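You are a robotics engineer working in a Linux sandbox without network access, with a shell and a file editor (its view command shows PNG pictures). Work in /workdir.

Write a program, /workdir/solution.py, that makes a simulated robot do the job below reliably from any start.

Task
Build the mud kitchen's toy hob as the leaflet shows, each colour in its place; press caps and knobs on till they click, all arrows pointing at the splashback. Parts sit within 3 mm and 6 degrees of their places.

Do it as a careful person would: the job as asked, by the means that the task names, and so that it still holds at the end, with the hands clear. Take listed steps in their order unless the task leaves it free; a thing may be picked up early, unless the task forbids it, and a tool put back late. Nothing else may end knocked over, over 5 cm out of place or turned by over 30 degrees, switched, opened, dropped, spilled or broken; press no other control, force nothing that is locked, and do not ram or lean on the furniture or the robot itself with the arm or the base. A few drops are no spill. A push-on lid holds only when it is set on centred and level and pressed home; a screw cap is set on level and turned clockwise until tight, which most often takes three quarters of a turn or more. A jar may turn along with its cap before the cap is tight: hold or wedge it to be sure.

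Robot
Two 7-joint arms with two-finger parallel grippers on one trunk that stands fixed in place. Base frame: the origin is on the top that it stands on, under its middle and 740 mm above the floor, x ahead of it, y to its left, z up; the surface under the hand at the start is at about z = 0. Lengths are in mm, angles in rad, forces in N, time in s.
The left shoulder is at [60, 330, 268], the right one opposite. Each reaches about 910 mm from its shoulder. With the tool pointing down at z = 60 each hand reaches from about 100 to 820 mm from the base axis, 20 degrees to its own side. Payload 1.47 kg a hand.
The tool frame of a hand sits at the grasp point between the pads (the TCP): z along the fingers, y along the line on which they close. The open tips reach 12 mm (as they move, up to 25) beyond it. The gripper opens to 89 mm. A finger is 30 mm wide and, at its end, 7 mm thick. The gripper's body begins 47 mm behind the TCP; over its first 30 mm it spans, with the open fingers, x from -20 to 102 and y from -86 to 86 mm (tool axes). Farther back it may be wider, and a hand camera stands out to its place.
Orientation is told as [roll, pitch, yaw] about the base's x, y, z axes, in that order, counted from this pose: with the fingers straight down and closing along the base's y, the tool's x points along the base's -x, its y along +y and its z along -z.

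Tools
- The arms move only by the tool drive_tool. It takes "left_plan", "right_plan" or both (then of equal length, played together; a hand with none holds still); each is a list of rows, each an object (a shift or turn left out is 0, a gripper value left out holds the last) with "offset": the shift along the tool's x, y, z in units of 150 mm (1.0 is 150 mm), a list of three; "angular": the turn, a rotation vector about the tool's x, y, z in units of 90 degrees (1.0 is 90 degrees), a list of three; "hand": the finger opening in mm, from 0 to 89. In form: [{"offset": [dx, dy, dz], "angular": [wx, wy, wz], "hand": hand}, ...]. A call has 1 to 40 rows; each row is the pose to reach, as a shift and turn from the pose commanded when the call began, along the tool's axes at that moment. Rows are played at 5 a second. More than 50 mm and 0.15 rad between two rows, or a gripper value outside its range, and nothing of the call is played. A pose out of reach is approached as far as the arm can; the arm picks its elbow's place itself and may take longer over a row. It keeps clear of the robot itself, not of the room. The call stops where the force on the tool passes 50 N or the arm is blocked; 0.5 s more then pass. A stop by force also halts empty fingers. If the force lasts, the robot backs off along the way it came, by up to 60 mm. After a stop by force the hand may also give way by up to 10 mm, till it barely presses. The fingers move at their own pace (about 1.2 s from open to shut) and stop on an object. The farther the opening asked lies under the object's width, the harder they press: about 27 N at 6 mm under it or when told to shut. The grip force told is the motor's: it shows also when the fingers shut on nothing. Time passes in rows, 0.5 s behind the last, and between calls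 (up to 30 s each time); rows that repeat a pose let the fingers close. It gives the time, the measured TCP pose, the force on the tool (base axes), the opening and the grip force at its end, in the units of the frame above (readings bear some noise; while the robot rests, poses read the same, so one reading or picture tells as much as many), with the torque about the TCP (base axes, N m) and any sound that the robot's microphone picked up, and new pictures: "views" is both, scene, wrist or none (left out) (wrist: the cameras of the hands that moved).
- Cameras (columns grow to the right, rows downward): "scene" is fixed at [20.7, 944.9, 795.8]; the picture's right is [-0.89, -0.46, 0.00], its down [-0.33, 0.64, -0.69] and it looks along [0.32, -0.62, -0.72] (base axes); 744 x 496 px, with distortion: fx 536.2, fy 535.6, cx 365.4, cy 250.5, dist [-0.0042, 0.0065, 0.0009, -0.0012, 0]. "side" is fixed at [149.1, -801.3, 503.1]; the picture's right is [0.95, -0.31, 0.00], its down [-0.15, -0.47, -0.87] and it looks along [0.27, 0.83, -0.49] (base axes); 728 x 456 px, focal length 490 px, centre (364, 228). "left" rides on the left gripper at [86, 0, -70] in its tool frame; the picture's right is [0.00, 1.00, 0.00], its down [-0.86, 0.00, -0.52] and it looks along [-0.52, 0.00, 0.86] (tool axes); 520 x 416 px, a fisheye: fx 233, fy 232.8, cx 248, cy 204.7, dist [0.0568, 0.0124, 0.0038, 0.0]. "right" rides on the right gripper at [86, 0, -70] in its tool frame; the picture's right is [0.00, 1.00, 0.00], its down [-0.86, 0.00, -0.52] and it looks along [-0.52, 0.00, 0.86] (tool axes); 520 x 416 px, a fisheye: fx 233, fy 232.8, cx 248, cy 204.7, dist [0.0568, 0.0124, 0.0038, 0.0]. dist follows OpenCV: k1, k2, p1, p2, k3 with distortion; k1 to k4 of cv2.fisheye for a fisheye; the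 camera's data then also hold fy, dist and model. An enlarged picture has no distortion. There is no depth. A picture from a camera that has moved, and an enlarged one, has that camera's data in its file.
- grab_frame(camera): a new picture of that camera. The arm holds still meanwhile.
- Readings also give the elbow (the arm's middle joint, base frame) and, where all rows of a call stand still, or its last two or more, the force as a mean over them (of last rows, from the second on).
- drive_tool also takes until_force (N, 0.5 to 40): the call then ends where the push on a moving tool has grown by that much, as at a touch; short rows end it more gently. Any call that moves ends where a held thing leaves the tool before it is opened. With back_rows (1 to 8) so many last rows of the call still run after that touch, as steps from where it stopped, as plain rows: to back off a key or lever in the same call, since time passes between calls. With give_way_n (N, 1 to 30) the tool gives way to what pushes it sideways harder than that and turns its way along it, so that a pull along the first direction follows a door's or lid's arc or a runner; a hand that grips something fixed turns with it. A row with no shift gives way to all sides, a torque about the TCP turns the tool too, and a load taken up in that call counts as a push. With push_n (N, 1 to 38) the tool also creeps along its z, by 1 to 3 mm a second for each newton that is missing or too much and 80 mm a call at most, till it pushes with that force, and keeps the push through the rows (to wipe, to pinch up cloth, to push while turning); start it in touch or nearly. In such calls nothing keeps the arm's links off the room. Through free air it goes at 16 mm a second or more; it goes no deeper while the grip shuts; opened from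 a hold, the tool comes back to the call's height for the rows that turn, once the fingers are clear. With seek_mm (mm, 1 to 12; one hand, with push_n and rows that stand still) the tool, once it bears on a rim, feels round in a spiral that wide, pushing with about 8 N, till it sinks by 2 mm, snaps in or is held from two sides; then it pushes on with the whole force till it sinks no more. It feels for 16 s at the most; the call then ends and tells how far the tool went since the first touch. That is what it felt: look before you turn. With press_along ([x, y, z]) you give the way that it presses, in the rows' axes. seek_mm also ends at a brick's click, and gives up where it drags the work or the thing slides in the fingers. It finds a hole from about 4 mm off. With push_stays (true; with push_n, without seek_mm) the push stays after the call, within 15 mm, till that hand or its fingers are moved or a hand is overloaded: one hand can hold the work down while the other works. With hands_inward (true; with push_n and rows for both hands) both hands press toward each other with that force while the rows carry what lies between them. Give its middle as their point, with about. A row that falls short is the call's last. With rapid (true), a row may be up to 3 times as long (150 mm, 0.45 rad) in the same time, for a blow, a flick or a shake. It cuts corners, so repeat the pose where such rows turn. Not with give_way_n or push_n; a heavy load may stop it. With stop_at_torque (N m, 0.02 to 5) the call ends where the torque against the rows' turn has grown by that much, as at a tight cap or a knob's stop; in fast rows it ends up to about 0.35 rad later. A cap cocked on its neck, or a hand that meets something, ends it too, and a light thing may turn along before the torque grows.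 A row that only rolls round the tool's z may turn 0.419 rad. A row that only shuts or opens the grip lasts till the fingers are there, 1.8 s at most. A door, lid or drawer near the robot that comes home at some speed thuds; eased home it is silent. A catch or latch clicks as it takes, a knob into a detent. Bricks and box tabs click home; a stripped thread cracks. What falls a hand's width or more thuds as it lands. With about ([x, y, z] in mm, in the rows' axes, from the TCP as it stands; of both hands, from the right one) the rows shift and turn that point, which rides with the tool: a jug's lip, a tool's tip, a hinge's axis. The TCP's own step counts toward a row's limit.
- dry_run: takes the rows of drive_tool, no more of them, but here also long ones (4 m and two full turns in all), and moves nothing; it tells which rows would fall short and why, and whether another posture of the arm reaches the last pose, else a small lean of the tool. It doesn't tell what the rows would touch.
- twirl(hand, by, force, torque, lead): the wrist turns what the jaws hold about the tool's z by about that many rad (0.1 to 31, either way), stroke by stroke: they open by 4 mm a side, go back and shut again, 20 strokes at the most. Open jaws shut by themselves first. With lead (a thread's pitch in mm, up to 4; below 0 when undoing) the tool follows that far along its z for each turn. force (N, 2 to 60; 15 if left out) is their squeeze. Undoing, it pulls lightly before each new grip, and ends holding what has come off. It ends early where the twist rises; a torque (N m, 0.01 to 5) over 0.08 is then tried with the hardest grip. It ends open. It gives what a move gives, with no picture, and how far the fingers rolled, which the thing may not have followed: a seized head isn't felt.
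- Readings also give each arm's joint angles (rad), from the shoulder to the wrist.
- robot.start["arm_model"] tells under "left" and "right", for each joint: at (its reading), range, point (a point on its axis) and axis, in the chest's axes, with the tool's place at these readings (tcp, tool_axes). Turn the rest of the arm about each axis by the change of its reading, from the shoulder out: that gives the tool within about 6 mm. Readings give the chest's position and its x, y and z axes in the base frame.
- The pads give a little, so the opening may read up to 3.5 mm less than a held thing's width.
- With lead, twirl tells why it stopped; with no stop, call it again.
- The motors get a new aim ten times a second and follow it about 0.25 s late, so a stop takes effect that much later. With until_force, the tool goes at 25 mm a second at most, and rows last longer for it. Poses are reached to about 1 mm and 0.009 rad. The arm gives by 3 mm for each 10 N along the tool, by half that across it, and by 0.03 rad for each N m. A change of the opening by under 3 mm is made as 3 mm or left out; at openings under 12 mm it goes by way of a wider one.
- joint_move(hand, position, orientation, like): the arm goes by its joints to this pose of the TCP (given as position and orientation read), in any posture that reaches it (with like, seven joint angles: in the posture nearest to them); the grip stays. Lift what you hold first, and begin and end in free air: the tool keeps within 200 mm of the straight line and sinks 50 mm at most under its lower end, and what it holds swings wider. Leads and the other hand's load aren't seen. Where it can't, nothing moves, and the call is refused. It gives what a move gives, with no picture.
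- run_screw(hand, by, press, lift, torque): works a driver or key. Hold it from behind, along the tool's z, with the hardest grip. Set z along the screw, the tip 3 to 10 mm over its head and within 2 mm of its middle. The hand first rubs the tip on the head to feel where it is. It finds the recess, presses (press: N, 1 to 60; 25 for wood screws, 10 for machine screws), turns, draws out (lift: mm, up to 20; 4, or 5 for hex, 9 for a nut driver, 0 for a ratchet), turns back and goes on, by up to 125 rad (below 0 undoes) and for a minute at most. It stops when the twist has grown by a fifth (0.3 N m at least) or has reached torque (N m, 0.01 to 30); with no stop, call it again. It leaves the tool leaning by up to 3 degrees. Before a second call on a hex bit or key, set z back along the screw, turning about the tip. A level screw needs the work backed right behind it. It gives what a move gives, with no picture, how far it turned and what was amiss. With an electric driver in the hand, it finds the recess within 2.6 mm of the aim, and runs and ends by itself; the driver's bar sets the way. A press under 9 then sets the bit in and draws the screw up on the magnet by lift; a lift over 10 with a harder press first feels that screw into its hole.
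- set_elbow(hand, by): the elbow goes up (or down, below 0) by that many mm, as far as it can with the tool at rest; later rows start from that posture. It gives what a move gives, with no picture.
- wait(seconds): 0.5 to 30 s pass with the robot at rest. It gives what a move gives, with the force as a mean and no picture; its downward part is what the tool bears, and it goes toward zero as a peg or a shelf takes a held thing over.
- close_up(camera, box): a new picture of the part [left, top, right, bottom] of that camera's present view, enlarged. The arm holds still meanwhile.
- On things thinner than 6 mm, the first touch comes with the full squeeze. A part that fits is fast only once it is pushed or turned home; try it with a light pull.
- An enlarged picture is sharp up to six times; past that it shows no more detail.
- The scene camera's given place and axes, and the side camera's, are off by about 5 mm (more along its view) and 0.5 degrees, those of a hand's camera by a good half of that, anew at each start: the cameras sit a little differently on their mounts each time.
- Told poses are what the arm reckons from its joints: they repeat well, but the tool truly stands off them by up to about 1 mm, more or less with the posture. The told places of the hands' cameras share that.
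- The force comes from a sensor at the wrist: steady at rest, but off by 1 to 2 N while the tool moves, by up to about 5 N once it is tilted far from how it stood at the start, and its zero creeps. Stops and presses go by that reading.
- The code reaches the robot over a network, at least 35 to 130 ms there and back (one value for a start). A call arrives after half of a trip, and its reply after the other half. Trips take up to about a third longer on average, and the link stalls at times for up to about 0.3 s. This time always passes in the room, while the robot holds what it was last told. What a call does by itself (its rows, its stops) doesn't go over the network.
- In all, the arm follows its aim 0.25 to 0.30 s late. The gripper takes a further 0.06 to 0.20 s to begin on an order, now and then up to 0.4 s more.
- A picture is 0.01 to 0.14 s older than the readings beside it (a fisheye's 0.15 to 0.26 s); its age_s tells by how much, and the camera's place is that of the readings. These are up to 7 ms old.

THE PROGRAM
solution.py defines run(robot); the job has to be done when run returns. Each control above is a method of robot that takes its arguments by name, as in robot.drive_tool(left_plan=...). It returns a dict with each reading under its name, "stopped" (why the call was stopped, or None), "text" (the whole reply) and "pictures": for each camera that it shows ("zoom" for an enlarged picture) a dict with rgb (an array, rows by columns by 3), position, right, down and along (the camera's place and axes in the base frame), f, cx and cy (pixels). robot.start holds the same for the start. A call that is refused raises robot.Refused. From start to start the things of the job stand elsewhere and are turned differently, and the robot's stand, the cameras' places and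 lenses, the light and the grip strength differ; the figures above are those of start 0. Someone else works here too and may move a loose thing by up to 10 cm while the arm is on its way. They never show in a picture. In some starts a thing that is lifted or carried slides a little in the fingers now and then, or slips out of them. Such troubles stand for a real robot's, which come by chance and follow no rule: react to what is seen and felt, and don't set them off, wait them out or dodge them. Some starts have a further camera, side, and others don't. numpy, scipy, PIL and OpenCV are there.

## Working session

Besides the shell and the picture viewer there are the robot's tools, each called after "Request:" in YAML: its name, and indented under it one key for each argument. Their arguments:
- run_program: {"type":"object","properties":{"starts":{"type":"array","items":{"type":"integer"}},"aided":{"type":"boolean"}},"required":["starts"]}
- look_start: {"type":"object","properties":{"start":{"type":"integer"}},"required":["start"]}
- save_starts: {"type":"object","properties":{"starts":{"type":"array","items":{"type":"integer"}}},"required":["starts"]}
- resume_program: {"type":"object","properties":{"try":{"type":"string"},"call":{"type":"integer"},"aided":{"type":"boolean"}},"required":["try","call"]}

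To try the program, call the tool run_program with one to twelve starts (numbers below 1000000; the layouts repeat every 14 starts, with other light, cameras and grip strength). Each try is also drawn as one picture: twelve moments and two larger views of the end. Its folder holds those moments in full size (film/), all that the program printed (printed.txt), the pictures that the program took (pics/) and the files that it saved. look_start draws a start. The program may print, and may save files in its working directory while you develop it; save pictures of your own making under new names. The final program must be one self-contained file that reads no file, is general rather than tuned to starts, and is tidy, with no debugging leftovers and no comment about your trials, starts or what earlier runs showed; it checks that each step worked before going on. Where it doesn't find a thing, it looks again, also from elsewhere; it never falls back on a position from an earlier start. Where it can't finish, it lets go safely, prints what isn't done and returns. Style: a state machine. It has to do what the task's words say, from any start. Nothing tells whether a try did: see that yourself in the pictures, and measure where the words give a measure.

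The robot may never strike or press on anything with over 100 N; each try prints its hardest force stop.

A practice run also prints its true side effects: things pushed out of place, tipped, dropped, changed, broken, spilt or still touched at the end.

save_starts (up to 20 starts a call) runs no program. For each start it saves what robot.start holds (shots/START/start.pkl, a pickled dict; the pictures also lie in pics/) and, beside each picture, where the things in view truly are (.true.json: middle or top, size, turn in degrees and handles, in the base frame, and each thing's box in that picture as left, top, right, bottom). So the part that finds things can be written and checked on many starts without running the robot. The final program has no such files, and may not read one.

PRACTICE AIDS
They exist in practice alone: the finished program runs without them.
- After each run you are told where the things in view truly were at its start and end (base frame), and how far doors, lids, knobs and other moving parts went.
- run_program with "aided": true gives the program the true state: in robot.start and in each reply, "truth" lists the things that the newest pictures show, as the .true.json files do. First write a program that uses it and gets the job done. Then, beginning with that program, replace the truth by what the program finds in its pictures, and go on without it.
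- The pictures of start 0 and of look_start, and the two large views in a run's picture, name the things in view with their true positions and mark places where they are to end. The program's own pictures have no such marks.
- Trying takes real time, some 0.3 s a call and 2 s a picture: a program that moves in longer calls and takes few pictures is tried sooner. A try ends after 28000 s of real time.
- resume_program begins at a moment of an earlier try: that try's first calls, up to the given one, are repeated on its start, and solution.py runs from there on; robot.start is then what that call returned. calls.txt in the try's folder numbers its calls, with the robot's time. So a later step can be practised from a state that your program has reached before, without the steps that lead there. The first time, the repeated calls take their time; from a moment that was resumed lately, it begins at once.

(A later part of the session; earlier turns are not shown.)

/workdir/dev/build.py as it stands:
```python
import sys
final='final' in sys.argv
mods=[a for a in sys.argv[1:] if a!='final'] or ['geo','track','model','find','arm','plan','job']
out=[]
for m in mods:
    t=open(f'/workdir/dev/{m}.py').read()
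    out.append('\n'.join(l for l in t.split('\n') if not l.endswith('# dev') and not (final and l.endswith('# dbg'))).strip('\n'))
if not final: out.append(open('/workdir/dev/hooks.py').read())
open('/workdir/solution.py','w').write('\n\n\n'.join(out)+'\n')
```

Request:
run_program:
  starts: [2008,2009,2010,2011,2012,2013,2014,2015]

```text
start 2008: the program ran to its end; ended at 1004 s after 736 calls; force stops 0; side effects: none; picture: runs/041_start2008/film.png
truly, at the start (base frame, mm): toy hob board middle [381.0, -245.0, 33.0], turned -88.0 degrees; red burner ring middle [520.0, -481.0, 7.0], turned -103.0 degrees; blue burner ring middle [21.0, -87.0, 7.0], turned -78.0 degrees; yellow burner ring middle [93.0, -190.0, 7.0], turned 114.0 degrees; green burner ring middle [428.0, -463.0, 7.0], turned -79.0 degrees; black pan support middle [444.0, 85.0, 24.0], turned -100.0 degrees; black pan support middle [464.0, -600.0, 24.0], turned -91.0 degrees; white knob panel middle [578.0, 232.0, 6.0], turned 178.0 degrees; red knob collar middle [187.0, -688.0, 4.0], turned -120.0 degrees; blue knob collar middle [291.0, 175.0, 4.0], turned 29.0 degrees; yellow knob collar middle [254.0, 47.0, 4.0], turned -93.0 degrees; green knob collar middle [174.0, -513.0, 4.0], turned -32.0 degrees; teal splashback middle [436.0, -725.0, 41.0], turned 1.0 degrees; black burner cap middle [244.0, -26.0, 7.0], turned -138.0 degrees; black burner cap middle [151.0, -409.0, 7.0], turned -98.0 degrees; black burner cap middle [340.0, -473.0, 7.0], turned -104.0 degrees
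truly, at the end (base frame, mm): toy hob board middle [381.0, -245.0, 33.0], turned -88.0 degrees; red burner ring middle [347.0, -168.0, 41.0], turned -12.0 degrees; blue burner ring middle [439.0, -165.0, 41.0], turned -13.0 degrees; yellow burner ring middle [446.0, -321.0, 41.0], turned 38.0 degrees; green burner ring middle [354.0, -325.0, 41.0], turned -19.0 degrees; black pan support middle [393.0, -167.0, 49.0], turned -88.0 degrees; black pan support middle [400.0, -322.0, 49.0], turned 92.0 degrees; white knob panel middle [269.0, -250.0, 40.0], turned 93.0 degrees; red knob collar middle [264.0, -142.0, 50.0], turned -50.0 degrees; blue knob collar middle [267.0, -214.0, 50.0], turned -38.0 degrees; yellow knob collar middle [270.0, -286.0, 50.0], turned -152.0 degrees; green knob collar middle [273.0, -358.0, 50.0], turned 28.0 degrees; teal splashback middle [510.0, -239.0, 55.0], turned -88.0 degrees; black burner cap middle [347.0, -169.0, 54.0], turned 130.0 degrees; black burner cap middle [353.0, -324.0, 54.0], turned -52.0 degrees; black burner cap middle [445.0, -321.0, 54.0], turned -80.0 degrees
green collar: the fingers didn't get round it
green collar: not where it was seen
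The hob is built.

start 2009: the program ran to its end; ended at 922 s after 682 calls; force stops 0; side effects: none; picture: runs/041_start2009/film.png
truly, at the start (base frame, mm): toy hob board middle [410.0, -259.0, 33.0], turned -87.0 degrees; red burner ring middle [507.0, -489.0, 7.0], turned -91.0 degrees; blue burner ring middle [196.0, -214.0, 7.0], turned 177.0 degrees; yellow burner ring middle [512.0, -32.0, 7.0], turned -95.0 degrees; green burner ring middle [374.0, -485.0, 7.0], turned -75.0 degrees; black pan support middle [445.0, 85.0, 24.0], turned -94.0 degrees; black pan support middle [483.0, -601.0, 24.0], turned -85.0 degrees; white knob panel middle [473.0, 190.0, 6.0], turned 180.0 degrees; red knob collar middle [149.0, -557.0, 4.0], turned 77.0 degrees; blue knob collar middle [281.0, 216.0, 4.0], turned 129.0 degrees; yellow knob collar middle [251.0, 142.0, 4.0], turned 90.0 degrees; green knob collar middle [151.0, -406.0, 4.0], turned -168.0 degrees; teal splashback middle [464.0, -706.0, 41.0], turned -4.0 degrees; black burner cap middle [109.0, -105.0, 7.0], turned 37.0 degrees; black burner cap middle [136.0, -468.0, 7.0], turned 93.0 degrees; black burner cap middle [227.0, -475.0, 7.0], turned -116.0 degrees
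truly, at the end (base frame, mm): toy hob board middle [410.0, -259.0, 33.0], turned -87.0 degrees; red burner ring middle [375.0, -183.0, 41.0], turned 7.0 degrees; blue burner ring middle [467.0, -178.0, 41.0], turned 148.0 degrees; yellow burner ring middle [476.0, -334.0, 41.0], turned -159.0 degrees; green burner ring middle [384.0, -339.0, 41.0], turned -25.0 degrees; black pan support middle [421.0, -180.0, 49.0], turned -87.0 degrees; black pan support middle [429.0, -336.0, 49.0], turned 93.0 degrees; white knob panel middle [297.0, -266.0, 40.0], turned -87.0 degrees; red knob collar middle [292.0, -158.0, 50.0], turned 147.0 degrees; blue knob collar middle [296.0, -230.0, 50.0], turned 67.0 degrees; yellow knob collar middle [299.0, -301.0, 50.0], turned 29.0 degrees; green knob collar middle [303.0, -374.0, 50.0], turned -130.0 degrees; teal splashback middle [539.0, -253.0, 55.0], turned 93.0 degrees; black burner cap middle [375.0, -183.0, 54.0], turned -23.0 degrees; black burner cap middle [384.0, -339.0, 56.0], turned 172.0 degrees; black burner cap middle [475.0, -334.0, 54.0], turned -72.0 degrees
The hob is built.

start 2010: the program ran to its end; ended at 962 s after 684 calls; force stops 0; side effects: none; picture: runs/041_start2010/film.png
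truly, at the start (base frame, mm): toy hob board middle [421.0, 232.0, 33.0], turned -92.0 degrees; red burner ring middle [496.0, 21.0, 7.0], turned -2.0 degrees; blue burner ring middle [425.0, 465.0, 7.0], turned -8.0 degrees; yellow burner ring middle [568.0, 462.0, 7.0], turned 13.0 degrees; green burner ring middle [401.0, 19.0, 7.0], turned -85.0 degrees; black pan support middle [500.0, 584.0, 24.0], turned -91.0 degrees; black pan support middle [450.0, -85.0, 24.0], turned -89.0 degrees; white knob panel middle [437.0, 722.0, 6.0], turned -168.0 degrees; red knob collar middle [202.0, 141.0, 4.0], turned 148.0 degrees; blue knob collar middle [92.0, 608.0, 4.0], turned 42.0 degrees; yellow knob collar middle [207.0, 320.0, 4.0], turned -2.0 degrees; green knob collar middle [234.0, -165.0, 4.0], turned 9.0 degrees; teal splashback middle [499.0, -192.0, 41.0], turned -3.0 degrees; black burner cap middle [104.0, 438.0, 7.0], turned 112.0 degrees; black burner cap middle [263.0, 3.0, 7.0], turned 68.0 degrees; black burner cap middle [331.0, 11.0, 7.0], turned 80.0 degrees
truly, at the end (base frame, mm): toy hob board middle [418.0, 234.0, 33.0], turned -93.0 degrees; red burner ring middle [391.0, 313.0, 41.0], turned 76.0 degrees; blue burner ring middle [483.0, 309.0, 41.0], turned -65.0 degrees; yellow burner ring middle [477.0, 153.0, 41.0], turned -95.0 degrees; green burner ring middle [385.0, 157.0, 41.0], turned -34.0 degrees; black pan support middle [437.0, 311.0, 49.0], turned 87.0 degrees; black pan support middle [431.0, 155.0, 49.0], turned -92.0 degrees; white knob panel middle [306.0, 239.0, 40.0], turned 88.0 degrees; red knob collar middle [311.0, 347.0, 50.0], turned -167.0 degrees; blue knob collar middle [307.0, 275.0, 50.0], turned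 -48.0 degrees; yellow knob collar middle [304.0, 203.0, 50.0], turned -23.0 degrees; green knob collar middle [301.0, 131.0, 50.0], turned -43.0 degrees; teal splashback middle [548.0, 228.0, 55.0], turned -93.0 degrees; black burner cap middle [391.0, 313.0, 56.0], turned 40.0 degrees; black burner cap middle [384.0, 157.0, 54.0], turned 97.0 degrees; black burner cap middle [476.0, 153.0, 54.0], turned 90.0 degrees
The hob is built.

start 2011: the program ran to its end; ended at 1067 s after 718 calls; force stops 0; side effects: none; picture: runs/041_start2011/film.png
truly, at the start (base frame, mm): toy hob board middle [372.0, 56.0, 33.0], turned -90.0 degrees; red burner ring middle [476.0, -163.0, 7.0], turned -93.0 degrees; blue burner ring middle [420.0, 287.0, 7.0], turned -110.0 degrees; yellow burner ring middle [532.0, 286.0, 7.0], turned -85.0 degrees; green burner ring middle [364.0, -164.0, 7.0], turned 146.0 degrees; black pan support middle [498.0, 399.0, 24.0], turned -91.0 degrees; black pan support middle [539.0, -287.0, 24.0], turned -92.0 degrees; white knob panel middle [328.0, 534.0, 6.0], turned -11.0 degrees; red knob collar middle [451.0, -509.0, 4.0], turned 113.0 degrees; blue knob collar middle [183.0, 170.0, 4.0], turned 60.0 degrees; yellow knob collar middle [106.0, 196.0, 4.0], turned -91.0 degrees; green knob collar middle [181.0, -356.0, 4.0], turned 147.0 degrees; teal splashback middle [380.0, -402.0, 41.0], turned 2.0 degrees; black burner cap middle [243.0, 264.0, 7.0], turned -101.0 degrees; black burner cap middle [146.0, -106.0, 7.0], turned 25.0 degrees; black burner cap middle [285.0, -165.0, 7.0], turned 175.0 degrees
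truly, at the end (base frame, mm): toy hob board middle [372.0, 56.0, 33.0], turned -90.0 degrees; red burner ring middle [341.0, 133.0, 41.0], turned -69.0 degrees; blue burner ring middle [434.0, 134.0, 41.0], turned 166.0 degrees; yellow burner ring middle [433.0, -22.0, 41.0], turned 156.0 degrees; green burner ring middle [342.0, -23.0, 41.0], turned 151.0 degrees; black pan support middle [388.0, 133.0, 49.0], turned 90.0 degrees; black pan support middle [388.0, -23.0, 49.0], turned -90.0 degrees; white knob panel middle [259.0, 55.0, 40.0], turned -90.0 degrees; red knob collar middle [259.0, 164.0, 50.0], turned 137.0 degrees; blue knob collar middle [260.0, 91.0, 50.0], turned 68.0 degrees; yellow knob collar middle [259.0, 19.0, 50.0], turned -37.0 degrees; green knob collar middle [259.0, -53.0, 50.0], turned 164.0 degrees; teal splashback middle [502.0, 55.0, 55.0], turned 90.0 degrees; black burner cap middle [341.0, 134.0, 54.0], turned -76.0 degrees; black burner cap middle [341.0, -22.0, 54.0], turned 8.0 degrees; black burner cap middle [434.0, -22.0, 56.0], turned -160.0 degrees
The hob is built.

start 2012: the program ran to its end; ended at 1062 s after 726 calls; force stops 0; side effects: none; picture: runs/041_start2012/film.png
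truly, at the start (base frame, mm): toy hob board middle [385.0, 200.0, 33.0], turned -90.0 degrees; red burner ring middle [531.0, -13.0, 7.0], turned -31.0 degrees; blue burner ring middle [469.0, 402.0, 7.0], turned -84.0 degrees; yellow burner ring middle [559.0, 411.0, 7.0], turned -76.0 degrees; green burner ring middle [414.0, -17.0, 7.0], turned -91.0 degrees; black pan support middle [489.0, 539.0, 24.0], turned -89.0 degrees; black pan support middle [470.0, -126.0, 24.0], turned -89.0 degrees; white knob panel middle [363.0, 656.0, 6.0], turned 3.0 degrees; red knob collar middle [170.0, -201.0, 4.0], turned -131.0 degrees; blue knob collar middle [298.0, 749.0, 4.0], turned 156.0 degrees; yellow knob collar middle [73.0, 233.0, 4.0], turned 178.0 degrees; green knob collar middle [249.0, -86.0, 4.0], turned -108.0 degrees; teal splashback middle [396.0, -234.0, 41.0], turned 0.0 degrees; black burner cap middle [144.0, 414.0, 7.0], turned -76.0 degrees; black burner cap middle [87.0, 75.0, 7.0], turned 130.0 degrees; black burner cap middle [338.0, -17.0, 7.0], turned -69.0 degrees
truly, at the end (base frame, mm): toy hob board middle [385.0, 200.0, 33.0], turned -90.0 degrees; red burner ring middle [354.0, 278.0, 41.0], turned 30.0 degrees; blue burner ring middle [446.0, 278.0, 41.0], turned 174.0 degrees; yellow burner ring middle [447.0, 121.0, 41.0], turned -167.0 degrees; green burner ring middle [354.0, 121.0, 41.0], turned -39.0 degrees; black pan support middle [401.0, 278.0, 49.0], turned 90.0 degrees; black pan support middle [400.0, 122.0, 49.0], turned -90.0 degrees; white knob panel middle [272.0, 200.0, 40.0], turned -90.0 degrees; red knob collar middle [273.0, 308.0, 50.0], turned 174.0 degrees; blue knob collar middle [272.0, 236.0, 50.0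], turned 91.0 degrees; yellow knob collar middle [272.0, 163.0, 50.0], turned -109.0 degrees; green knob collar middle [272.0, 92.0, 50.0], turned -45.0 degrees; teal splashback middle [514.0, 201.0, 55.0], turned -90.0 degrees; black burner cap middle [354.0, 278.0, 54.0], turned -128.0 degrees; black burner cap middle [354.0, 122.0, 54.0], turned 91.0 degrees; black burner cap middle [446.0, 122.0, 54.0], turned -37.0 degrees
red collar: the fingers didn't get round it
red collar: not where it was seen
The hob is built.

start 2013: the program ran to its end; ended at 1074 s after 727 calls; force stops 0; side effects: none; picture: runs/041_start2013/film.png
truly, at the start (base frame, mm): toy hob board middle [399.0, 241.0, 33.0], turned -92.0 degrees; red burner ring middle [522.0, 17.0, 7.0], turned -104.0 degrees; blue burner ring middle [408.0, 477.0, 7.0], turned -87.0 degrees; yellow burner ring middle [583.0, 460.0, 7.0], turned -78.0 degrees; green burner ring middle [424.0, 20.0, 7.0], turned 133.0 degrees; black pan support middle [496.0, 585.0, 24.0], turned -84.0 degrees; black pan support middle [474.0, -100.0, 24.0], turned -91.0 degrees; white knob panel middle [447.0, 715.0, 6.0], turned -175.0 degrees; red knob collar middle [282.0, -310.0, 4.0], turned 126.0 degrees; blue knob collar middle [271.0, 620.0, 4.0], turned -41.0 degrees; yellow knob collar middle [99.0, 579.0, 4.0], turned -135.0 degrees; green knob collar middle [53.0, 100.0, 4.0], turned -144.0 degrees; teal splashback middle [324.0, -204.0, 41.0], turned -10.0 degrees; black burner cap middle [168.0, 409.0, 7.0], turned -93.0 degrees; black burner cap middle [149.0, 129.0, 7.0], turned 47.0 degrees; black burner cap middle [332.0, 40.0, 7.0], turned -96.0 degrees
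truly, at the end (base frame, mm): toy hob board middle [400.0, 241.0, 33.0], turned -92.0 degrees; red burner ring middle [371.0, 320.0, 41.0], turned -43.0 degrees; blue burner ring middle [463.0, 317.0, 41.0], turned -143.0 degrees; yellow burner ring middle [459.0, 162.0, 41.0], turned -109.0 degrees; green burner ring middle [367.0, 164.0, 41.0], turned 109.0 degrees; black pan support middle [417.0, 319.0, 49.0], turned 88.0 degrees; black pan support middle [413.0, 163.0, 49.0], turned -92.0 degrees; white knob panel middle [287.0, 244.0, 40.0], turned 88.0 degrees; red knob collar middle [290.0, 352.0, 50.0], turned -164.0 degrees; blue knob collar middle [288.0, 281.0, 50.0], turned -105.0 degrees; yellow knob collar middle [286.0, 208.0, 50.0], turned 140.0 degrees; green knob collar middle [284.0, 136.0, 50.0], turned -174.0 degrees; teal splashback middle [529.0, 238.0, 55.0], turned -92.0 degrees; black burner cap middle [371.0, 320.0, 54.0], turned -129.0 degrees; black burner cap middle [367.0, 164.0, 56.0], turned 79.0 degrees; black burner cap middle [459.0, 162.0, 54.0], turned -32.0 degrees
green ring: the fingers didn't get round it
green ring: not where it was seen
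The hob is built.

start 2014: the program ran to its end; ended at 1112 s after 745 calls; force stops 0; side effects: none; picture: runs/041_start2014/film.png
truly, at the start (base frame, mm): toy hob board middle [411.0, 162.0, 33.0], turned -93.0 degrees; red burner ring middle [512.0, -69.0, 7.0], turned -119.0 degrees; blue burner ring middle [371.0, 400.0, 7.0], turned -102.0 degrees; yellow burner ring middle [510.0, 375.0, 7.0], turned -90.0 degrees; green burner ring middle [419.0, -67.0, 7.0], turned -70.0 degrees; black pan support middle [557.0, 496.0, 24.0], turned -80.0 degrees; black pan support middle [464.0, -188.0, 24.0], turned -89.0 degrees; white knob panel middle [403.0, 649.0, 6.0], turned -11.0 degrees; red knob collar middle [345.0, -366.0, 4.0], turned 33.0 degrees; blue knob collar middle [156.0, 504.0, 4.0], turned 89.0 degrees; yellow knob collar middle [185.0, 294.0, 4.0], turned -92.0 degrees; green knob collar middle [109.0, -110.0, 4.0], turned -175.0 degrees; teal splashback middle [505.0, -288.0, 41.0], turned 2.0 degrees; black burner cap middle [152.0, 406.0, 7.0], turned 122.0 degrees; black burner cap middle [73.0, 79.0, 7.0], turned 145.0 degrees; black burner cap middle [333.0, -71.0, 7.0], turned 142.0 degrees
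truly, at the end (base frame, mm): toy hob board middle [412.0, 162.0, 33.0], turned -93.0 degrees; red burner ring middle [385.0, 241.0, 41.0], turned -71.0 degrees; blue burner ring middle [476.0, 237.0, 41.0], turned -136.0 degrees; yellow burner ring middle [469.0, 81.0, 41.0], turned 166.0 degrees; green burner ring middle [377.0, 85.0, 41.0], turned -57.0 degrees; black pan support middle [430.0, 239.0, 49.0], turned 87.0 degrees; black pan support middle [423.0, 84.0, 49.0], turned -93.0 degrees; white knob panel middle [298.0, 167.0, 40.0], turned -93.0 degrees; red knob collar middle [304.0, 276.0, 50.0], turned 40.0 degrees; blue knob collar middle [301.0, 203.0, 50.0], turned 60.0 degrees; yellow knob collar middle [296.0, 131.0, 50.0], turned -134.0 degrees; green knob collar middle [294.0, 59.0, 50.0], turned 103.0 degrees; teal splashback middle [540.0, 155.0, 55.0], turned 87.0 degrees; black burner cap middle [384.0, 241.0, 54.0], turned 71.0 degrees; black burner cap middle [377.0, 85.0, 54.0], turned 96.0 degrees; black burner cap middle [469.0, 81.0, 54.0], turned 164.0 degrees
blue ring: the fingers didn't get round it
blue ring: not where it was seen
The hob is built.

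start 2015: the program ran to its end; ended at 939 s after 676 calls; force stops 0; side effects: none; picture: runs/041_start2015/film.png
truly, at the start (base frame, mm): toy hob board middle [385.0, 250.0, 33.0], turned -90.0 degrees; red burner ring middle [507.0, 14.0, 7.0], turned -58.0 degrees; blue burner ring middle [377.0, 740.0, 7.0], turned 85.0 degrees; yellow burner ring middle [577.0, 575.0, 7.0], turned 84.0 degrees; green burner ring middle [410.0, 3.0, 7.0], turned -95.0 degrees; black pan support middle [435.0, 569.0, 24.0], turned -89.0 degrees; black pan support middle [439.0, -111.0, 24.0], turned -86.0 degrees; white knob panel middle [181.0, 742.0, 6.0], turned 0.0 degrees; red knob collar middle [95.0, -176.0, 4.0], turned -178.0 degrees; blue knob collar middle [44.0, 516.0, 4.0], turned 154.0 degrees; yellow knob collar middle [158.0, 518.0, 4.0], turned 146.0 degrees; green knob collar middle [176.0, 82.0, 4.0], turned -12.0 degrees; teal splashback middle [469.0, -222.0, 41.0], turned 9.0 degrees; black burner cap middle [172.0, 286.0, 7.0], turned -171.0 degrees; black burner cap middle [111.0, -18.0, 7.0], turned -89.0 degrees; black burner cap middle [308.0, 33.0, 7.0], turned -86.0 degrees
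truly, at the end (base frame, mm): toy hob board middle [385.0, 250.0, 33.0], turned -90.0 degrees; red burner ring middle [355.0, 328.0, 41.0], turned 14.0 degrees; blue burner ring middle [447.0, 328.0, 41.0], turned 63.0 degrees; yellow burner ring middle [447.0, 172.0, 41.0], turned 53.0 degrees; green burner ring middle [354.0, 171.0, 41.0], turned -65.0 degrees; black pan support middle [400.0, 327.0, 49.0], turned 90.0 degrees; black pan support middle [401.0, 171.0, 49.0], turned -90.0 degrees; white knob panel middle [273.0, 250.0, 40.0], turned -90.0 degrees; red knob collar middle [272.0, 358.0, 50.0], turned 135.0 degrees; blue knob collar middle [272.0, 285.0, 50.0], turned 52.0 degrees; yellow knob collar middle [272.0, 214.0, 50.0], turned 86.0 degrees; green knob collar middle [273.0, 142.0, 50.0], turned 57.0 degrees; teal splashback middle [514.0, 250.0, 55.0], turned -90.0 degrees; black burner cap middle [354.0, 328.0, 54.0], turned -155.0 degrees; black burner cap middle [354.0, 172.0, 54.0], turned -119.0 degrees; black burner cap middle [446.0, 172.0, 54.0], turned -51.0 degrees
The hob is built.
```

```bash
cd /workdir; ./sum.sh 041
```

```text
041_start2008 t1004/1238 min ratings {'look': 0.0, 'board': 0.88, 'in': 0.86, 'check': 0.82} press T18 T15 T17 T18 T17 T18 T18 T17
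  414:cap check 0.88 (0.3 -0.0 1.8|2.7 -0.1 49.9)
  724:green collar: the fingers didn't get round it
  732:green collar: not where it was seen
  819:knob slid 0.93 (0.3 0.2 -4.2|0.2 -0.1 0.1)
  995:knob check 0.9 (0.9 0.0 2.7|0.0 0.1 0.2)
041_start2009 t922/1228 min ratings {'look': 0.93, 'board': 0.86, 'in': 0.85, 'check': 0.74} press T17 T16 T14 T18 T18 T19 T18 T19
  307:cap check 0.95 (0.3 -0.1 2.3|0.7 -0.8 -30.0)
  770:knob check 0.92 (0.7 -0.4 2.4|0.1 -0.2 0.1)
  865:knob slid 0.89 (0.4 0.0 -2.8|0.1 0.1 0.0)
  874:knob seek [-0.7, -0.2, -7.2]
  924:knob slid 0.9 (-1.1 0.4 -4.2|0.1 -0.3 -0.1)
041_start2010 t962/1336 min ratings {'look': 0.95, 'board': 0.89, 'in': 0.83, 'check': 0.78} press T19 T15 T16 T16 T19 T21 T17 T17
  763:knob seek [-1.2, -1.5, 0.2]
  774:knob check 0.9 (0.3 -0.3 2.3|-0.1 0.3 0.1)
  822:knob seek [-3.2, 2.1, -0.1]
041_start2011 t1067/1267 min ratings {'look': 0.91, 'board': 0.82, 'in': 0.82, 'check': 0.75} press T18 T17 T14 T15 T18 T17 T15 T14
  399:cap slid 0.9 (0.3 -1.1 3.0|-0.1 0.0 -0.0)
  461:pan support slid 0.95 (2.6 -0.8 -1.0|0.0 0.1 -0.0)
  584:knob panel slid 0.97 (1.4 0.5 -6.4|0.0 -0.1 -0.1)
041_start2012 t1061/1344 min ratings {'look': 0.0, 'board': 0.84, 'in': 0.85, 'check': 0.8} press T17 T15 T15 T16 T17 T20 T17 T18
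  408:cap check 0.91 (-0.1 -0.1 1.3|-1.5 2.9 -40.0)
  598:red collar: the fingers didn't get round it
  608:red collar: not where it was seen
  737:yellow collar slid 0.97 (-1.0 -1.2 0.3|2.8 0.1 -0.0)
041_start2013 t1074/1362 min ratings {'look': 0.0, 'board': 0.83, 'in': 0.83, 'check': 0.83} press T19 T16 T14 T18 T18 T16 T20 T16
  189:green ring: the fingers didn't get round it
  197:green ring: not where it was seen
  492:cap check 0.9 (-0.9 -0.2 0.8|2.7 2.8 30.0)
  878:knob seek [-0.8, -1.3, -8.7]
  937:knob seek [-0.9, -0.3, -7.3]
041_start2014 t1112/1372 min ratings {'look': 0.0, 'board': 0.82, 'in': 0.87, 'check': 0.77} press T17 T15 T14 T16 T16 T17 T19 T16
  115:blue ring: the fingers didn't get round it
  123:blue ring: not where it was seen
  365:cap check 0.86 (0.7 -0.5 2.5|1.0 -0.7 -60.0)
  471:cap check 0.88 (-0.2 -0.1 1.5|-1.7 4.1 -40.1)
  512:pan support slid 0.97 (1.0 -0.3 -9.2|-0.1 0.0 0.1)
  846:knob seek [-0.7, -1.1, 0.2]
  910:knob check 0.94 (0.4 -0.6 2.3|0.0 0.4 -0.1)
041_start2015 t939/1227 min ratings {'look': 0.9, 'board': 0.75, 'in': 0.84, 'check': 0.81} press T17 T15 T14 T16 T16 T17 T18 T17
  408:cap check 0.87 (-0.8 0.1 0.4|-0.2 3.6 -20.0)
  866:knob seek [-1.0, -0.3, 0.2]
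```

View /workdir/runs/041_start2010/film.png

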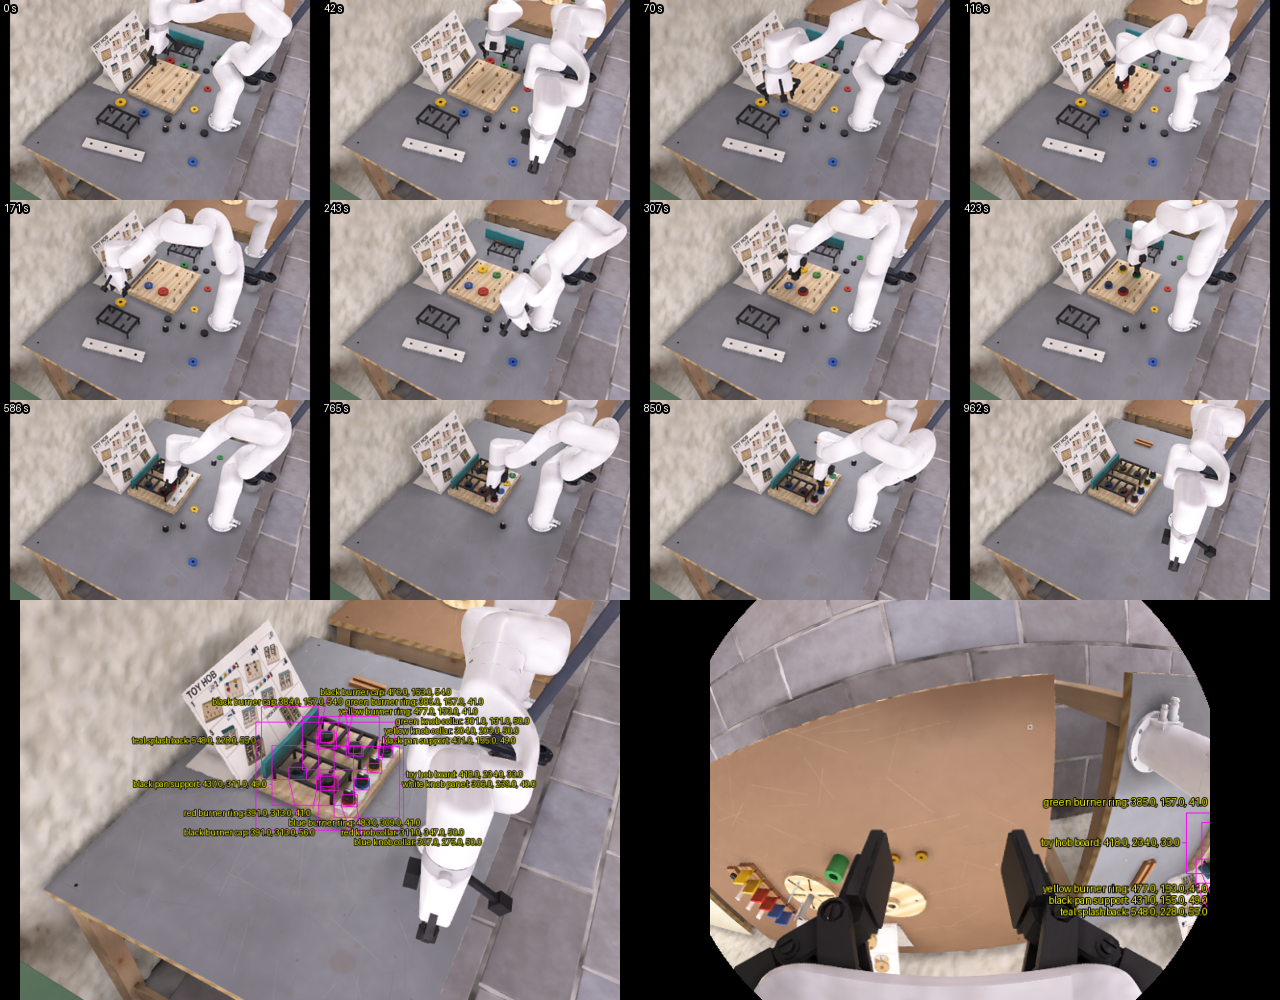

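```bash
cd /workdir; grep -n -v '^   ' runs/039_start2008/log.txt | cut -c1-150 | sed -n 25,75p; head -60 runs/039_start2008/calls.txt | tail -30 | cut -c1-120; cat dev/res.py; ls runs/041_start2010/film
```

```text
58:cap (340.2 -472.5 0.0|0.0 0.0 3.2) 0.86
59:green ring (428.7 -462.7 0.0|0.0 0.0 16.7) 0.82
76:find board [0.42, 0.44, 0.45, 0.97] (381.3 -245.3 0.0|0.0 0.0 2.4)
77:red ring (520.7 -480.4 0.0|0.0 0.0 0.5) 0.96
78:knob panel (579.7 231.9 0.0|0.0 0.0 178.0) 0.91
79:pan support (464.5 -599.4 0.0|0.0 0.0 88.7) 0.94
80:cap (369.5 -38.9 0.0|0.0 0.0 -2.7) 0.94
81:green collar (174.8 -513.6 0.0|0.0 0.0 12.0) 0.9
82:pan support (445.1 84.0 0.0|0.0 0.0 79.7) 0.87
83:knob (135.3 -587.8 0.0|0.0 0.0 -122.1) 0.91
84:knob (332.5 -553.9 0.0|0.0 0.0 -40.1) 0.91
85:cap (151.3 -408.6 0.0|0.0 0.0 -3.8) 0.91
86:cap (340.4 -472.0 0.0|0.0 0.0 -2.3) 0.87
87:yellow ring (93.0 -189.8 0.0|0.0 0.0 6.3) 0.79
88:red collar (187.0 -688.1 0.0|0.0 0.0 -0.7) 0.8
89:green ring (428.6 -462.9 0.0|0.0 0.0 6.1) 0.84
90:blue ring (22.2 -86.4 0.0|0.0 0.0 -13.5) 0.77
91:blue collar (292.0 174.6 0.0|0.0 0.0 15.3) 0.72
92:cap (244.0 -26.6 0.0|0.0 0.0 -6.4) 0.73
93:knob (183.0 -8.2 0.0|0.0 0.0 87.0) 0.75
94:splashback (436.6 -725.5 6.0|0.0 0.0 1.2) 0.72
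95:yellow collar (255.5 47.4 0.0|0.0 0.0 4.3) 0.59
110:find board [0.44, 0.45, 0.45, 0.97] (381.3 -245.3 0.0|0.0 0.0 2.4)
111:red ring (520.4 -480.7 0.0|0.0 0.0 12.5) 0.92
112:pan support (445.3 84.2 0.0|0.0 0.0 79.7) 0.93
113:cap (369.4 -38.6 0.0|0.0 0.0 10.5) 0.94
114:green collar (174.8 -513.6 0.0|0.0 0.0 12.0) 0.9
115:knob panel (579.8 232.1 0.0|0.0 0.0 178.1) 0.87
116:red collar (187.1 -688.1 0.0|0.0 0.0 -0.6) 0.9
117:knob (135.3 -587.8 0.0|0.0 0.0 -122.1) 0.91
118:cap (151.3 -408.6 0.0|0.0 0.0 -3.8) 0.91
119:pan support (464.3 -600.0 0.0|0.0 0.0 88.8) 0.87
120:cap (340.4 -472.0 0.0|0.0 0.0 3.6) 0.87
121:green ring (428.2 -462.9 0.0|0.0 0.0 18.1) 0.82
122:blue collar (292.1 174.8 0.0|0.0 0.0 2.2) 0.78
123:yellow ring (93.0 -189.8 0.0|0.0 0.0 6.3) 0.79
124:knob (332.3 -554.4 0.0|0.0 0.0 -42.2) 0.83
125:blue ring (22.2 -86.4 0.0|0.0 0.0 -13.5) 0.77
126:cap (244.0 -26.7 0.0|0.0 0.0 -6.1) 0.73
127:splashback (436.9 -724.8 6.0|0.0 0.0 0.8) 0.76
128:knob (183.0 -8.2 0.0|0.0 0.0 87.0) 0.75
129:yellow collar (255.5 47.4 0.0|0.0 0.0 4.3) 0.59
130:== clear_corner
131:== choose_part
132:##### red ring (520.4 -480.7 0.0|0.0 0.0 12.5)
133:== approach
138:plan right lean -0.0 turns -39.34 3.06 0.68 0
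140:== sight_part
141:look 0.98 (520.2 -480.8 0.0|0.0 0.0 12.5) (-0.3 -0.1 0.0|0.0 0.0 0.0)
142:== grasp
148:!!!! the fingers didn't get round it
31 36.9 s joint_move
32 36.9 s grab_frame
33 43.1 s drive_tool
34 43.1 s grab_frame
35 47.3 s drive_tool
36 47.4 s grab_frame
37 50.9 s drive_tool
38 51.0 s grab_frame
39 54.9 s drive_tool
40 55.0 s grab_frame
41 58.4 s drive_tool
42 62.8 s joint_move
43 65.3 s joint_move
44 67.6 s joint_move
45 70.0 s joint_move
46 73.7 s drive_tool
47 73.7 s grab_frame
48 77.7 s drive_tool
49 77.8 s grab_frame
50 82.3 s drive_tool
51 82.4 s grab_frame
52 86.3 s drive_tool
53 86.4 s grab_frame
54 96.2 s drive_tool
55 98.9 s joint_move
56 101.0 s joint_move
57 102.6 s joint_move
58 102.6 s grab_frame
59 104.2 s joint_move
60 104.2 s grab_frame
def run(robot):
    J = Job(Spy(robot)); J.steps = list(LEAFLET_STEPS[FROM:]); J.step = J.steps[0]; B = J.bench
    B.board = Thing(BOARD, np.eye(4))
    for s in LEAFLET_STEPS[:FROM]: B.mount(s)
    B.board = None
    J.dropped.add(J.kind)
    ns = J.next_step
    def next_step():
        nxt = ns()
        return nxt if len(J.steps) > 20 - UPTO else J.finish
    J.next_step = next_step
    J.run()
00_0s.png
01_42s.png
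02_70s.png
03_116s.png
04_171s.png
05_243s.png
06_307s.png
07_423s.png
08_586s.png
09_765s.png
10_850s.png
11_962s.png
```

```bash
cd /workdir; sed -n 142,160p runs/039_start2008/log.txt | cut -c1-130; python3 dev/build.py; (echo "FROM, UPTO = 0, 1"; grep -v 'J.dropped.add' dev/res.py) >> solution.py
```

```text
== grasp
   #111 t203/175 drive r n5  [518.8, -480.8, 69.5] F [-0.2, 0.0, 0.2] g 70.0 0.0 J [-0.01  0.01  0.68]  
   #112 t206/177 drive r n11 {'until_force': 8} [519.2, -480.9, 24.5] F [0.1, 0.2, 0.2] g 70.0 0.1 J [-0.01  0.01  0.68]  
   #113 t207/178 drive r n1  [519.0, -480.9, 24.4] F [0.0, 0.2, 0.3] g 48.0 0.1 J [-0.01  0.01  0.67]  
   #114 t208/178 drive r n1  [519.0, -480.9, 24.3] F [0.1, 0.2, 0.1] g 70.0 0.1 J [-0.01  0.01  0.67]  
   #115 t210/179 drive r n8  [519.9, -480.6, 99.4] F [-0.1, -0.1, 0.3] g 70.0 0.1 J [-0.02  0.01  0.67]  
!!!! the fingers didn't get round it
== approach
   #116 dry every row is in reach
plan right lean -0.0 turns -39.32 33.06 0.73 1
   #117 t214/182 drive r n6  [520.0, -480.5, 99.2] F [-0.1, 0.0, 0.3] g 70.0 0.1 J [-0.02  0.01  0.67]  
== sight_part
look 0.0 (520.2 -480.8 0.0|0.0 0.0 12.5) (0.0 0.0 0.0|0.0 0.0 0.0)
== miss_part
!!!! not where it was seen
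== survey
   #120 t215/184 drive r n3  [519.9, -480.8, 138.8] F [-0.1, 0.2, 0.1] g 70.0 0.1 J [-0.02  0.01  0.68]  
   #121 t216/185 drive r n1  [520.0, -480.8, 139.6] F [0.0, 0.0, 0.2] g 88.8 0.0 J [-0.02  0.01  0.68]  
   #122 t219/186 drive r n12  [440.9, -454.3, 279.8] F [0.1, 0.4, 0.2] g 88.8 0.0 J [-0.03 -0.01  0.69]  
```

Request:
resume_program:
  try: "039_start2008"
  call: 122

```text
start 2008: the program ran to its end; ended at 408 s after 87 calls; force stops 0; side effects: none; picture: runs/042_start2008/film.png
truly, at the start (base frame, mm): toy hob board middle [381.0, -245.0, 33.0], turned -88.0 degrees; red burner ring middle [520.0, -481.0, 7.0], turned -103.0 degrees; blue burner ring middle [21.0, -87.0, 7.0], turned -78.0 degrees; yellow burner ring middle [93.0, -190.0, 7.0], turned 114.0 degrees; green burner ring middle [428.0, -463.0, 7.0], turned -79.0 degrees; black pan support middle [444.0, 85.0, 24.0], turned -100.0 degrees; black pan support middle [464.0, -600.0, 24.0], turned -91.0 degrees; white knob panel middle [578.0, 232.0, 6.0], turned 178.0 degrees; red knob collar middle [187.0, -688.0, 4.0], turned -120.0 degrees; blue knob collar middle [291.0, 175.0, 4.0], turned 29.0 degrees; yellow knob collar middle [254.0, 47.0, 4.0], turned -93.0 degrees; green knob collar middle [174.0, -513.0, 4.0], turned -32.0 degrees; teal splashback middle [436.0, -725.0, 41.0], turned 1.0 degrees; black burner cap middle [244.0, -26.0, 7.0], turned -138.0 degrees; black burner cap middle [151.0, -409.0, 7.0], turned -98.0 degrees; black burner cap middle [340.0, -473.0, 7.0], turned -104.0 degrees
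truly, at the end (base frame, mm): toy hob board middle [381.0, -245.0, 33.0], turned -88.0 degrees; red burner ring middle [462.0, -546.0, 7.0], turned -102.0 degrees; blue burner ring middle [21.0, -87.0, 7.0], turned -78.0 degrees; yellow burner ring middle [93.0, -190.0, 7.0], turned 114.0 degrees; green burner ring middle [428.0, -463.0, 7.0], turned -79.0 degrees; black pan support middle [444.0, 85.0, 24.0], turned -100.0 degrees; black pan support middle [464.0, -600.0, 24.0], turned -91.0 degrees; white knob panel middle [578.0, 232.0, 6.0], turned 178.0 degrees; red knob collar middle [187.0, -688.0, 4.0], turned -120.0 degrees; blue knob collar middle [291.0, 175.0, 4.0], turned 29.0 degrees; yellow knob collar middle [254.0, 47.0, 4.0], turned -93.0 degrees; green knob collar middle [174.0, -513.0, 4.0], turned -32.0 degrees; teal splashback middle [436.0, -725.0, 41.0], turned 1.0 degrees; black burner cap middle [244.0, -26.0, 7.0], turned -138.0 degrees; black burner cap middle [151.0, -409.0, 7.0], turned -98.0 degrees; black burner cap middle [340.0, -473.0, 7.0], turned -104.0 degrees
pan support: another part is in the way
pan support: no way to bring it to its place
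pan support: another part is in the way
pan support: no way to bring it to its place
Not done: 1 x red ring not on; 1 x blue ring not on; 1 x yellow ring not on; 1 x green ring not on; 4 x cap not on; 2 x pan support not on; 1 x splashback not on; 1 x knob panel not on; 1 x red collar not on; 1 x blue collar not on; 1 x yellow collar not on; 1 x green collar not on; 4 x knob not on.
```

```bash
cd /workdir; grep -v '^   ' runs/042_start2008/log.txt | cut -c1-150 | grep -v -E '^(cap|knob|.* collar|blue|yellow|green|splash)' | head -70; cat dev/plan.py
```

```text
== start
== survey
find board [0.25, 0.26, 0.28, 0.56] (382.5 -246.4 0.0|0.0 0.0 2.3)
calibration [0.98, 0.99, 0.99, 0.99]
mount right (1.1 -0.1 6.6|0.3 -0.2 -0.4) (381.3 -245.5 0.0|0.0 0.0 2.5)
calibration [0.99, 0.98, 1.0, 0.98]
mount left (-3.7 1.4 3.2|-0.0 0.2 -0.5) (382.8 -244.8 0.0|0.0 0.0 2.7)
pan support (445.0 85.3 0.0|0.0 0.0 80.2) 0.98
pan support (463.5 -600.4 0.0|0.0 0.0 -91.2) 0.92
red ring (463.1 -546.3 0.0|0.0 0.0 -12.2) 0.72
== clear_corner
== choose_part
##### red ring (463.1 -546.3 0.0|0.0 0.0 -12.2)
== approach
== choose_spot
spot 3.37 (230.0 -604.8 0.0|0.0 0.0 0.0)
== approach
== choose_spot
spot 3.38 (260.0 -484.8 0.0|0.0 0.0 0.0)
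== approach
== choose_spot
spot 3.78 (200.0 115.2 0.0|0.0 0.0 0.0)
== approach
== choose_spot
spot 3.91 (530.0 -484.8 0.0|0.0 0.0 0.0)
== approach
== choose_spot
== make_room
##### pan support (463.5 -600.4 0.0|0.0 0.0 -91.2) aside
!!!! another part is in the way
== choose_spot
== make_room
!!!! no way to bring it to its place
== survey
find board [0.42, 0.42, 0.46, 0.92] (381.3 -245.0 0.0|0.0 0.0 2.4)
pan support (444.7 84.2 0.0|0.0 0.0 79.9) 0.99
pan support (463.4 -600.5 0.0|0.0 0.0 -91.3) 0.93
red ring (463.0 -546.1 0.0|0.0 0.0 -11.6) 0.76
== clear_corner
== choose_part
##### red ring (463.0 -546.1 0.0|0.0 0.0 -11.6)
== approach
== choose_spot
spot 3.71 (230.0 -605.0 0.0|0.0 0.0 0.0)
== approach
== choose_spot
spot 3.73 (260.0 -515.0 0.0|0.0 0.0 0.0)
== approach
== choose_spot
spot 4.13 (200.0 115.0 0.0|0.0 0.0 0.0)
== approach
== choose_spot
spot 5.84 (200.0 205.0 0.0|0.0 0.0 0.0)
== approach
== choose_spot
== make_room
##### pan support (463.4 -600.5 0.0|0.0 0.0 -91.3) aside
!!!! another part is in the way
== choose_spot
== make_room
!!!! no way to bring it to its place
== give_up
== finish
from arm import *  # dev
# ---------------------------------------------------------------- planning

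LEANS = np.radians([0, 12, -12, 24, -24])
FAR_LEANS = np.radians([36, -36, -48])      # only to fetch a part out of a corner
TUMBLE_LEANS = np.radians([-66, -55, -45, -35, -20, 0, 24, 35, 42])
FALLEN = 1.0            # the tilt from which a part has to be righted before it is taken to its place
FINGER_ROOM = 6.0       # each finger stands this far off a part before and after the grip
NO_WAY = 100.0          # the cost of a move for which there is no plan
HOVER = 75.0            # how far above its grip the hand looks at a part
MEETING = flat(375, 0, 200)     # where a splashback that has fallen flat changes hands


def grip_on(hold, turn, lean):
    """The tool's pose in a part's frame, with the fingers' lowest corner as deep as it may go."""
    low, high = hold.faces
    corner = min(15, 0.4 * (high - low) / max(abs(np.tan(lean)), 1e-3))
    way = np.sign(lean)
    tip = tip_length(hold.width - 1)
    return flat(0, 0, 0, turn) @ tool_pose((way * corner, 0, low), 0, lean) @ flat(-15 * way, 0, -tip)


def pinch(point, heading, lean, width, ground):
    """The tool's pose with a point between the pads' ends, as near their middle as the ground allows."""
    below = point[2] - ground - 2.5 - 6 * np.cos(lean)
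    inset = np.clip(below / max(abs(np.sin(lean)), 1e-3), 3, 15)
    tool = tool_pose(point, heading, lean) @ flat((inset - 15) * np.sign(lean), 0, 6 - tip_length(width - 1))
    return raised(tool, max(inset * abs(np.sin(lean)) - below, 0))


def fingertips_on(point, heading, lean):
    """The tool's pose with the end of the shut fingers on a point."""
    return tool_pose(point, heading, lean) @ flat(-15 * np.sign(lean), 0, -tip_length(0))


def alike(tool, other):
    """Whether two poses of the tool lean and turn much the same way."""
    turn = tool[:3, :3].T @ other[:3, :3]
    return abs(turn[0, 2] - turn[2, 0]) < 2 * np.sin(0.1) and np.trace(turn) > 1 + 2 * np.cos(0.4)


def hand_body(gap):
    return Body(gripper_solids(gap) + wrist_solids(), np.eye(4))


class Room:
    """What the hand has to keep clear of: low things to pass over and tall ones to pass by."""

    def __init__(self, bench, *but, extra=()):
        bodies = [*bench.others(*but), *extra]
        tall = (bench.leaflet, bench.trunk)
        self.low = np.concatenate([body.skin for body in bodies if body not in tall])
        self.points = np.concatenate([body.skin for body in bodies])

    @staticmethod
    def clearance(bodies, tool, points):
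        """bodies are given in the tool's frame."""
        near = points[np.linalg.norm(points[:, :2] - tool[:2, 3], axis=1) < 200]
        return min(solid.distance(local) for body in bodies
                   for local in [carry(inverse(tool @ body.pose), near)] for solid in body.solids)

    def elbow_room(self, hand, tool):
        """How far the hand keeps from all that stands higher than its lowest corner."""
        floor = carry(tool, hand.corners)[:, 2].min() - 1
        return self.clearance([hand], tool, self.points[self.points[:, 2] > floor]) if floor > 0 else 0.0

    def easiest(self, arm, hand, tools):
        """Of a dict of tool poses, the best (cost, key) in each sector of the wrist's turn."""
        best = {}
        for key, tool in tools.items():
            strain = max(arm.strain(tool), arm.strain(backed(tool, HOVER)))
            space = self.elbow_room(hand, tool) if strain < 1 else 0
            if space > 0.5:
                turn = arm.turn_at(tool)
                cost = (strain ** 2 + 0.1 * abs(turn) + 6 / (min(space, 20) + 1)
                        + 2.5 * abs(lean_of(tool)) + 10 * abs(tool[2, 1]))
                best[round(turn)] = min((cost, key), best.get(round(turn), (np.inf, 0)))
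        return list(best.values())

    def passes(self, bodies, route):
        """Whether the bodies keep clear on a route. Near its ends they may be as close to things as they are there."""
        corners = np.concatenate([body.corners for body in bodies])
        spaces = [self.clearance(bodies, tool, self.points[self.points[:, 2] > carry(tool, corners)[:, 2].min() - 1])
                  for tool in route]
        return all(space > min(4, *(spaces[end] - 0.5 + np.linalg.norm((tool - route[end])[:3, 3]) / 20
                                    for end in (0, -1))) for space, tool in zip(spaces, route))

    def travel_height(self, arm, start, end, bodies, stay_up=False):
        """The lowest height at which the bodies get across untouched, to end or to stay over it, or None."""
        corners = np.concatenate([body.corners for body in bodies])
        offsets = np.concatenate([corners @ pose[:3, :3].T for pose in (start, end)])
        offsets = offsets[offsets[:, 2] < 45]
        track = np.array([pose[:2, 3] for pose in arm.route(start, end, 0)])
        near = cKDTree(track).query(self.low[:, :2])[0] < np.linalg.norm(offsets[:, :2], axis=1).max() + 30
        lowest = self.low[near, 2].max(initial=0) + 15 - offsets[:, 2].min()
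        for z in np.arange(lowest, 300, 40):
            if self.passes(bodies, [start, *arm.route(start, over(end, z) if stay_up else end, z)]):
                return z
        return None


@dataclass
class Plan:
    arm: Arm
    width: float            # of the part between the pads
    grip: np.ndarray        # the tool in the frame of the part as it lies
    spin: np.ndarray        # how the part is to be turned from its goal's pose
    cost: float

    @property
    def opening(self):
        return self.width + 2 * FINGER_ROOM

    @property
    def viewing_gap(self):
        """An opening at which the camera sees the part between the fingers."""
        return max(self.opening, 60.0)

    def takes_like(self, other):
        return self.arm is other.arm and self.width == other.width and alike(self.grip, other.grip)

    def gives_like(self, other):
        return self.takes_like(other) and alike(self.spin @ self.grip, other.spin @ other.grip)


class Grips:
    """All the ways in which the arms could hold a part at one pose."""

    def __init__(self, arms, room, kind, pose, for_good):
        self.ways = []
        for hold in kind.holds:
            hand = hand_body(hold.width + 2 * FINGER_ROOM)
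            for lean, turn in product((*LEANS, *FAR_LEANS), hold.turns):
                grip = grip_on(hold, turn, lean)
                tools = {spin: pose @ flat(0, 0, 0, spin) @ grip for spin in kind.spins
                         if hold.steady and lean in LEANS or not for_good}
                self.ways += [(arm, hold, grip, room.easiest(arm, hand, tools)) for arm in arms]

    @property
    def least_cost(self):
        return min((cost for *_, spins in self.ways for cost, _ in spins), default=NO_WAY)

    def plans_to(self, goal):
        return [Plan(arm, hold.width, flat(0, 0, 0, before) @ grip, flat(0, 0, 0, after - before), first + second)
                for (arm, hold, grip, takes), (*_, gives) in zip(self.ways, goal.ways)
                for (first, before), (second, after) in product(takes, gives)]

    def cost_to(self, goal):
        return min((plan.cost for plan in self.plans_to(goal)), default=NO_WAY)


def rolled(pose, by):
    """A pose turned about the long axis of a splashback at the meeting place."""
    return MEETING @ frame(rotvec=(by, 0, 0)) @ inverse(MEETING) @ pose


def offers(arms, room, part):
    """Plans that bring a fallen splashback to the meeting place, flat and held across its edges."""
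    kind, own = part.kind.lies[1]
    kind = replace(kind, holds=(Hold(part.kind.height, (2.5, 12)),), spins=EITHER_WAY)
    take, give = Grips(arms, room, kind, part.pose @ inverse(own), False), Grips(arms, room, kind, MEETING, True)
    return [replace(plan, grip=inverse(own) @ plan.grip, spin=plan.spin @ own) for plan in take.plans_to(give)]


def tumbles(arms, room, part, spot):
    """Plans that turn a fallen part about the line between the pads and set it down on a spot.

    It then drops onto its foot or, if it lay upside down, comes to lie on its side.
    Where there is no room for that, it is first moved to the spot as it lies.
    """
    kind, plans = part.kind, []
    wanted, tolerance = (np.pi / 2, 0.1) if tilt_of(part.pose) > 2.5 else (0, 0.6)
    pinches = [(hold.width, np.mean(hold.faces),
                [flat(0, 0, 0, turn)[:3, 1] for turn in np.add.outer(hold.turns, kind.spins).flat])
               for hold in kind.holds] + [(kind.height, kind.height / 2, [(0, 0, way) for way in SIGNS])]
    for (width, height, axes), first, second in product(pinches, TUMBLE_LEANS, TUMBLE_LEANS):
        hand, takes, risks = hand_body(width + 2 * FINGER_ROOM), {}, {}
        for key, (x, y, z) in enumerate(axes @ part.pose[:3, :3].T):
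            take = pinch(carry(part.pose, (0, 0, height)), np.arctan2(-x, y), first, width, part.bottom)
            miss = abs(tilt_of(tool_pose((0, 0, 0), 0, second) @ inverse(take) @ part.pose) - wanted)
            if abs(z) < 0.1 and (miss < tolerance or first == second):
                takes[key], risks[key] = take, 5 * miss if miss < tolerance else 12
        for arm in arms:
            for cost, key in room.easiest(arm, hand, takes):
                grip, tool = inverse(part.pose) @ takes[key], tool_pose(spot[:3, 3], 0, second)
                bottom = min(Body(hand.solids, tool).bottom - 2, Body(part.solids, tool @ inverse(grip)).bottom)
                gives = {heading: raised(tool_pose(spot[:3, 3], heading, second), -bottom) for heading in ANY_WAY[::3]}
                plans += [Plan(arm, width, grip, inverse(spot) @ gives[heading] @ inverse(grip),
                               cost + more + risks[key]) for more, heading in room.easiest(arm, hand, gives)]
    return plans
```

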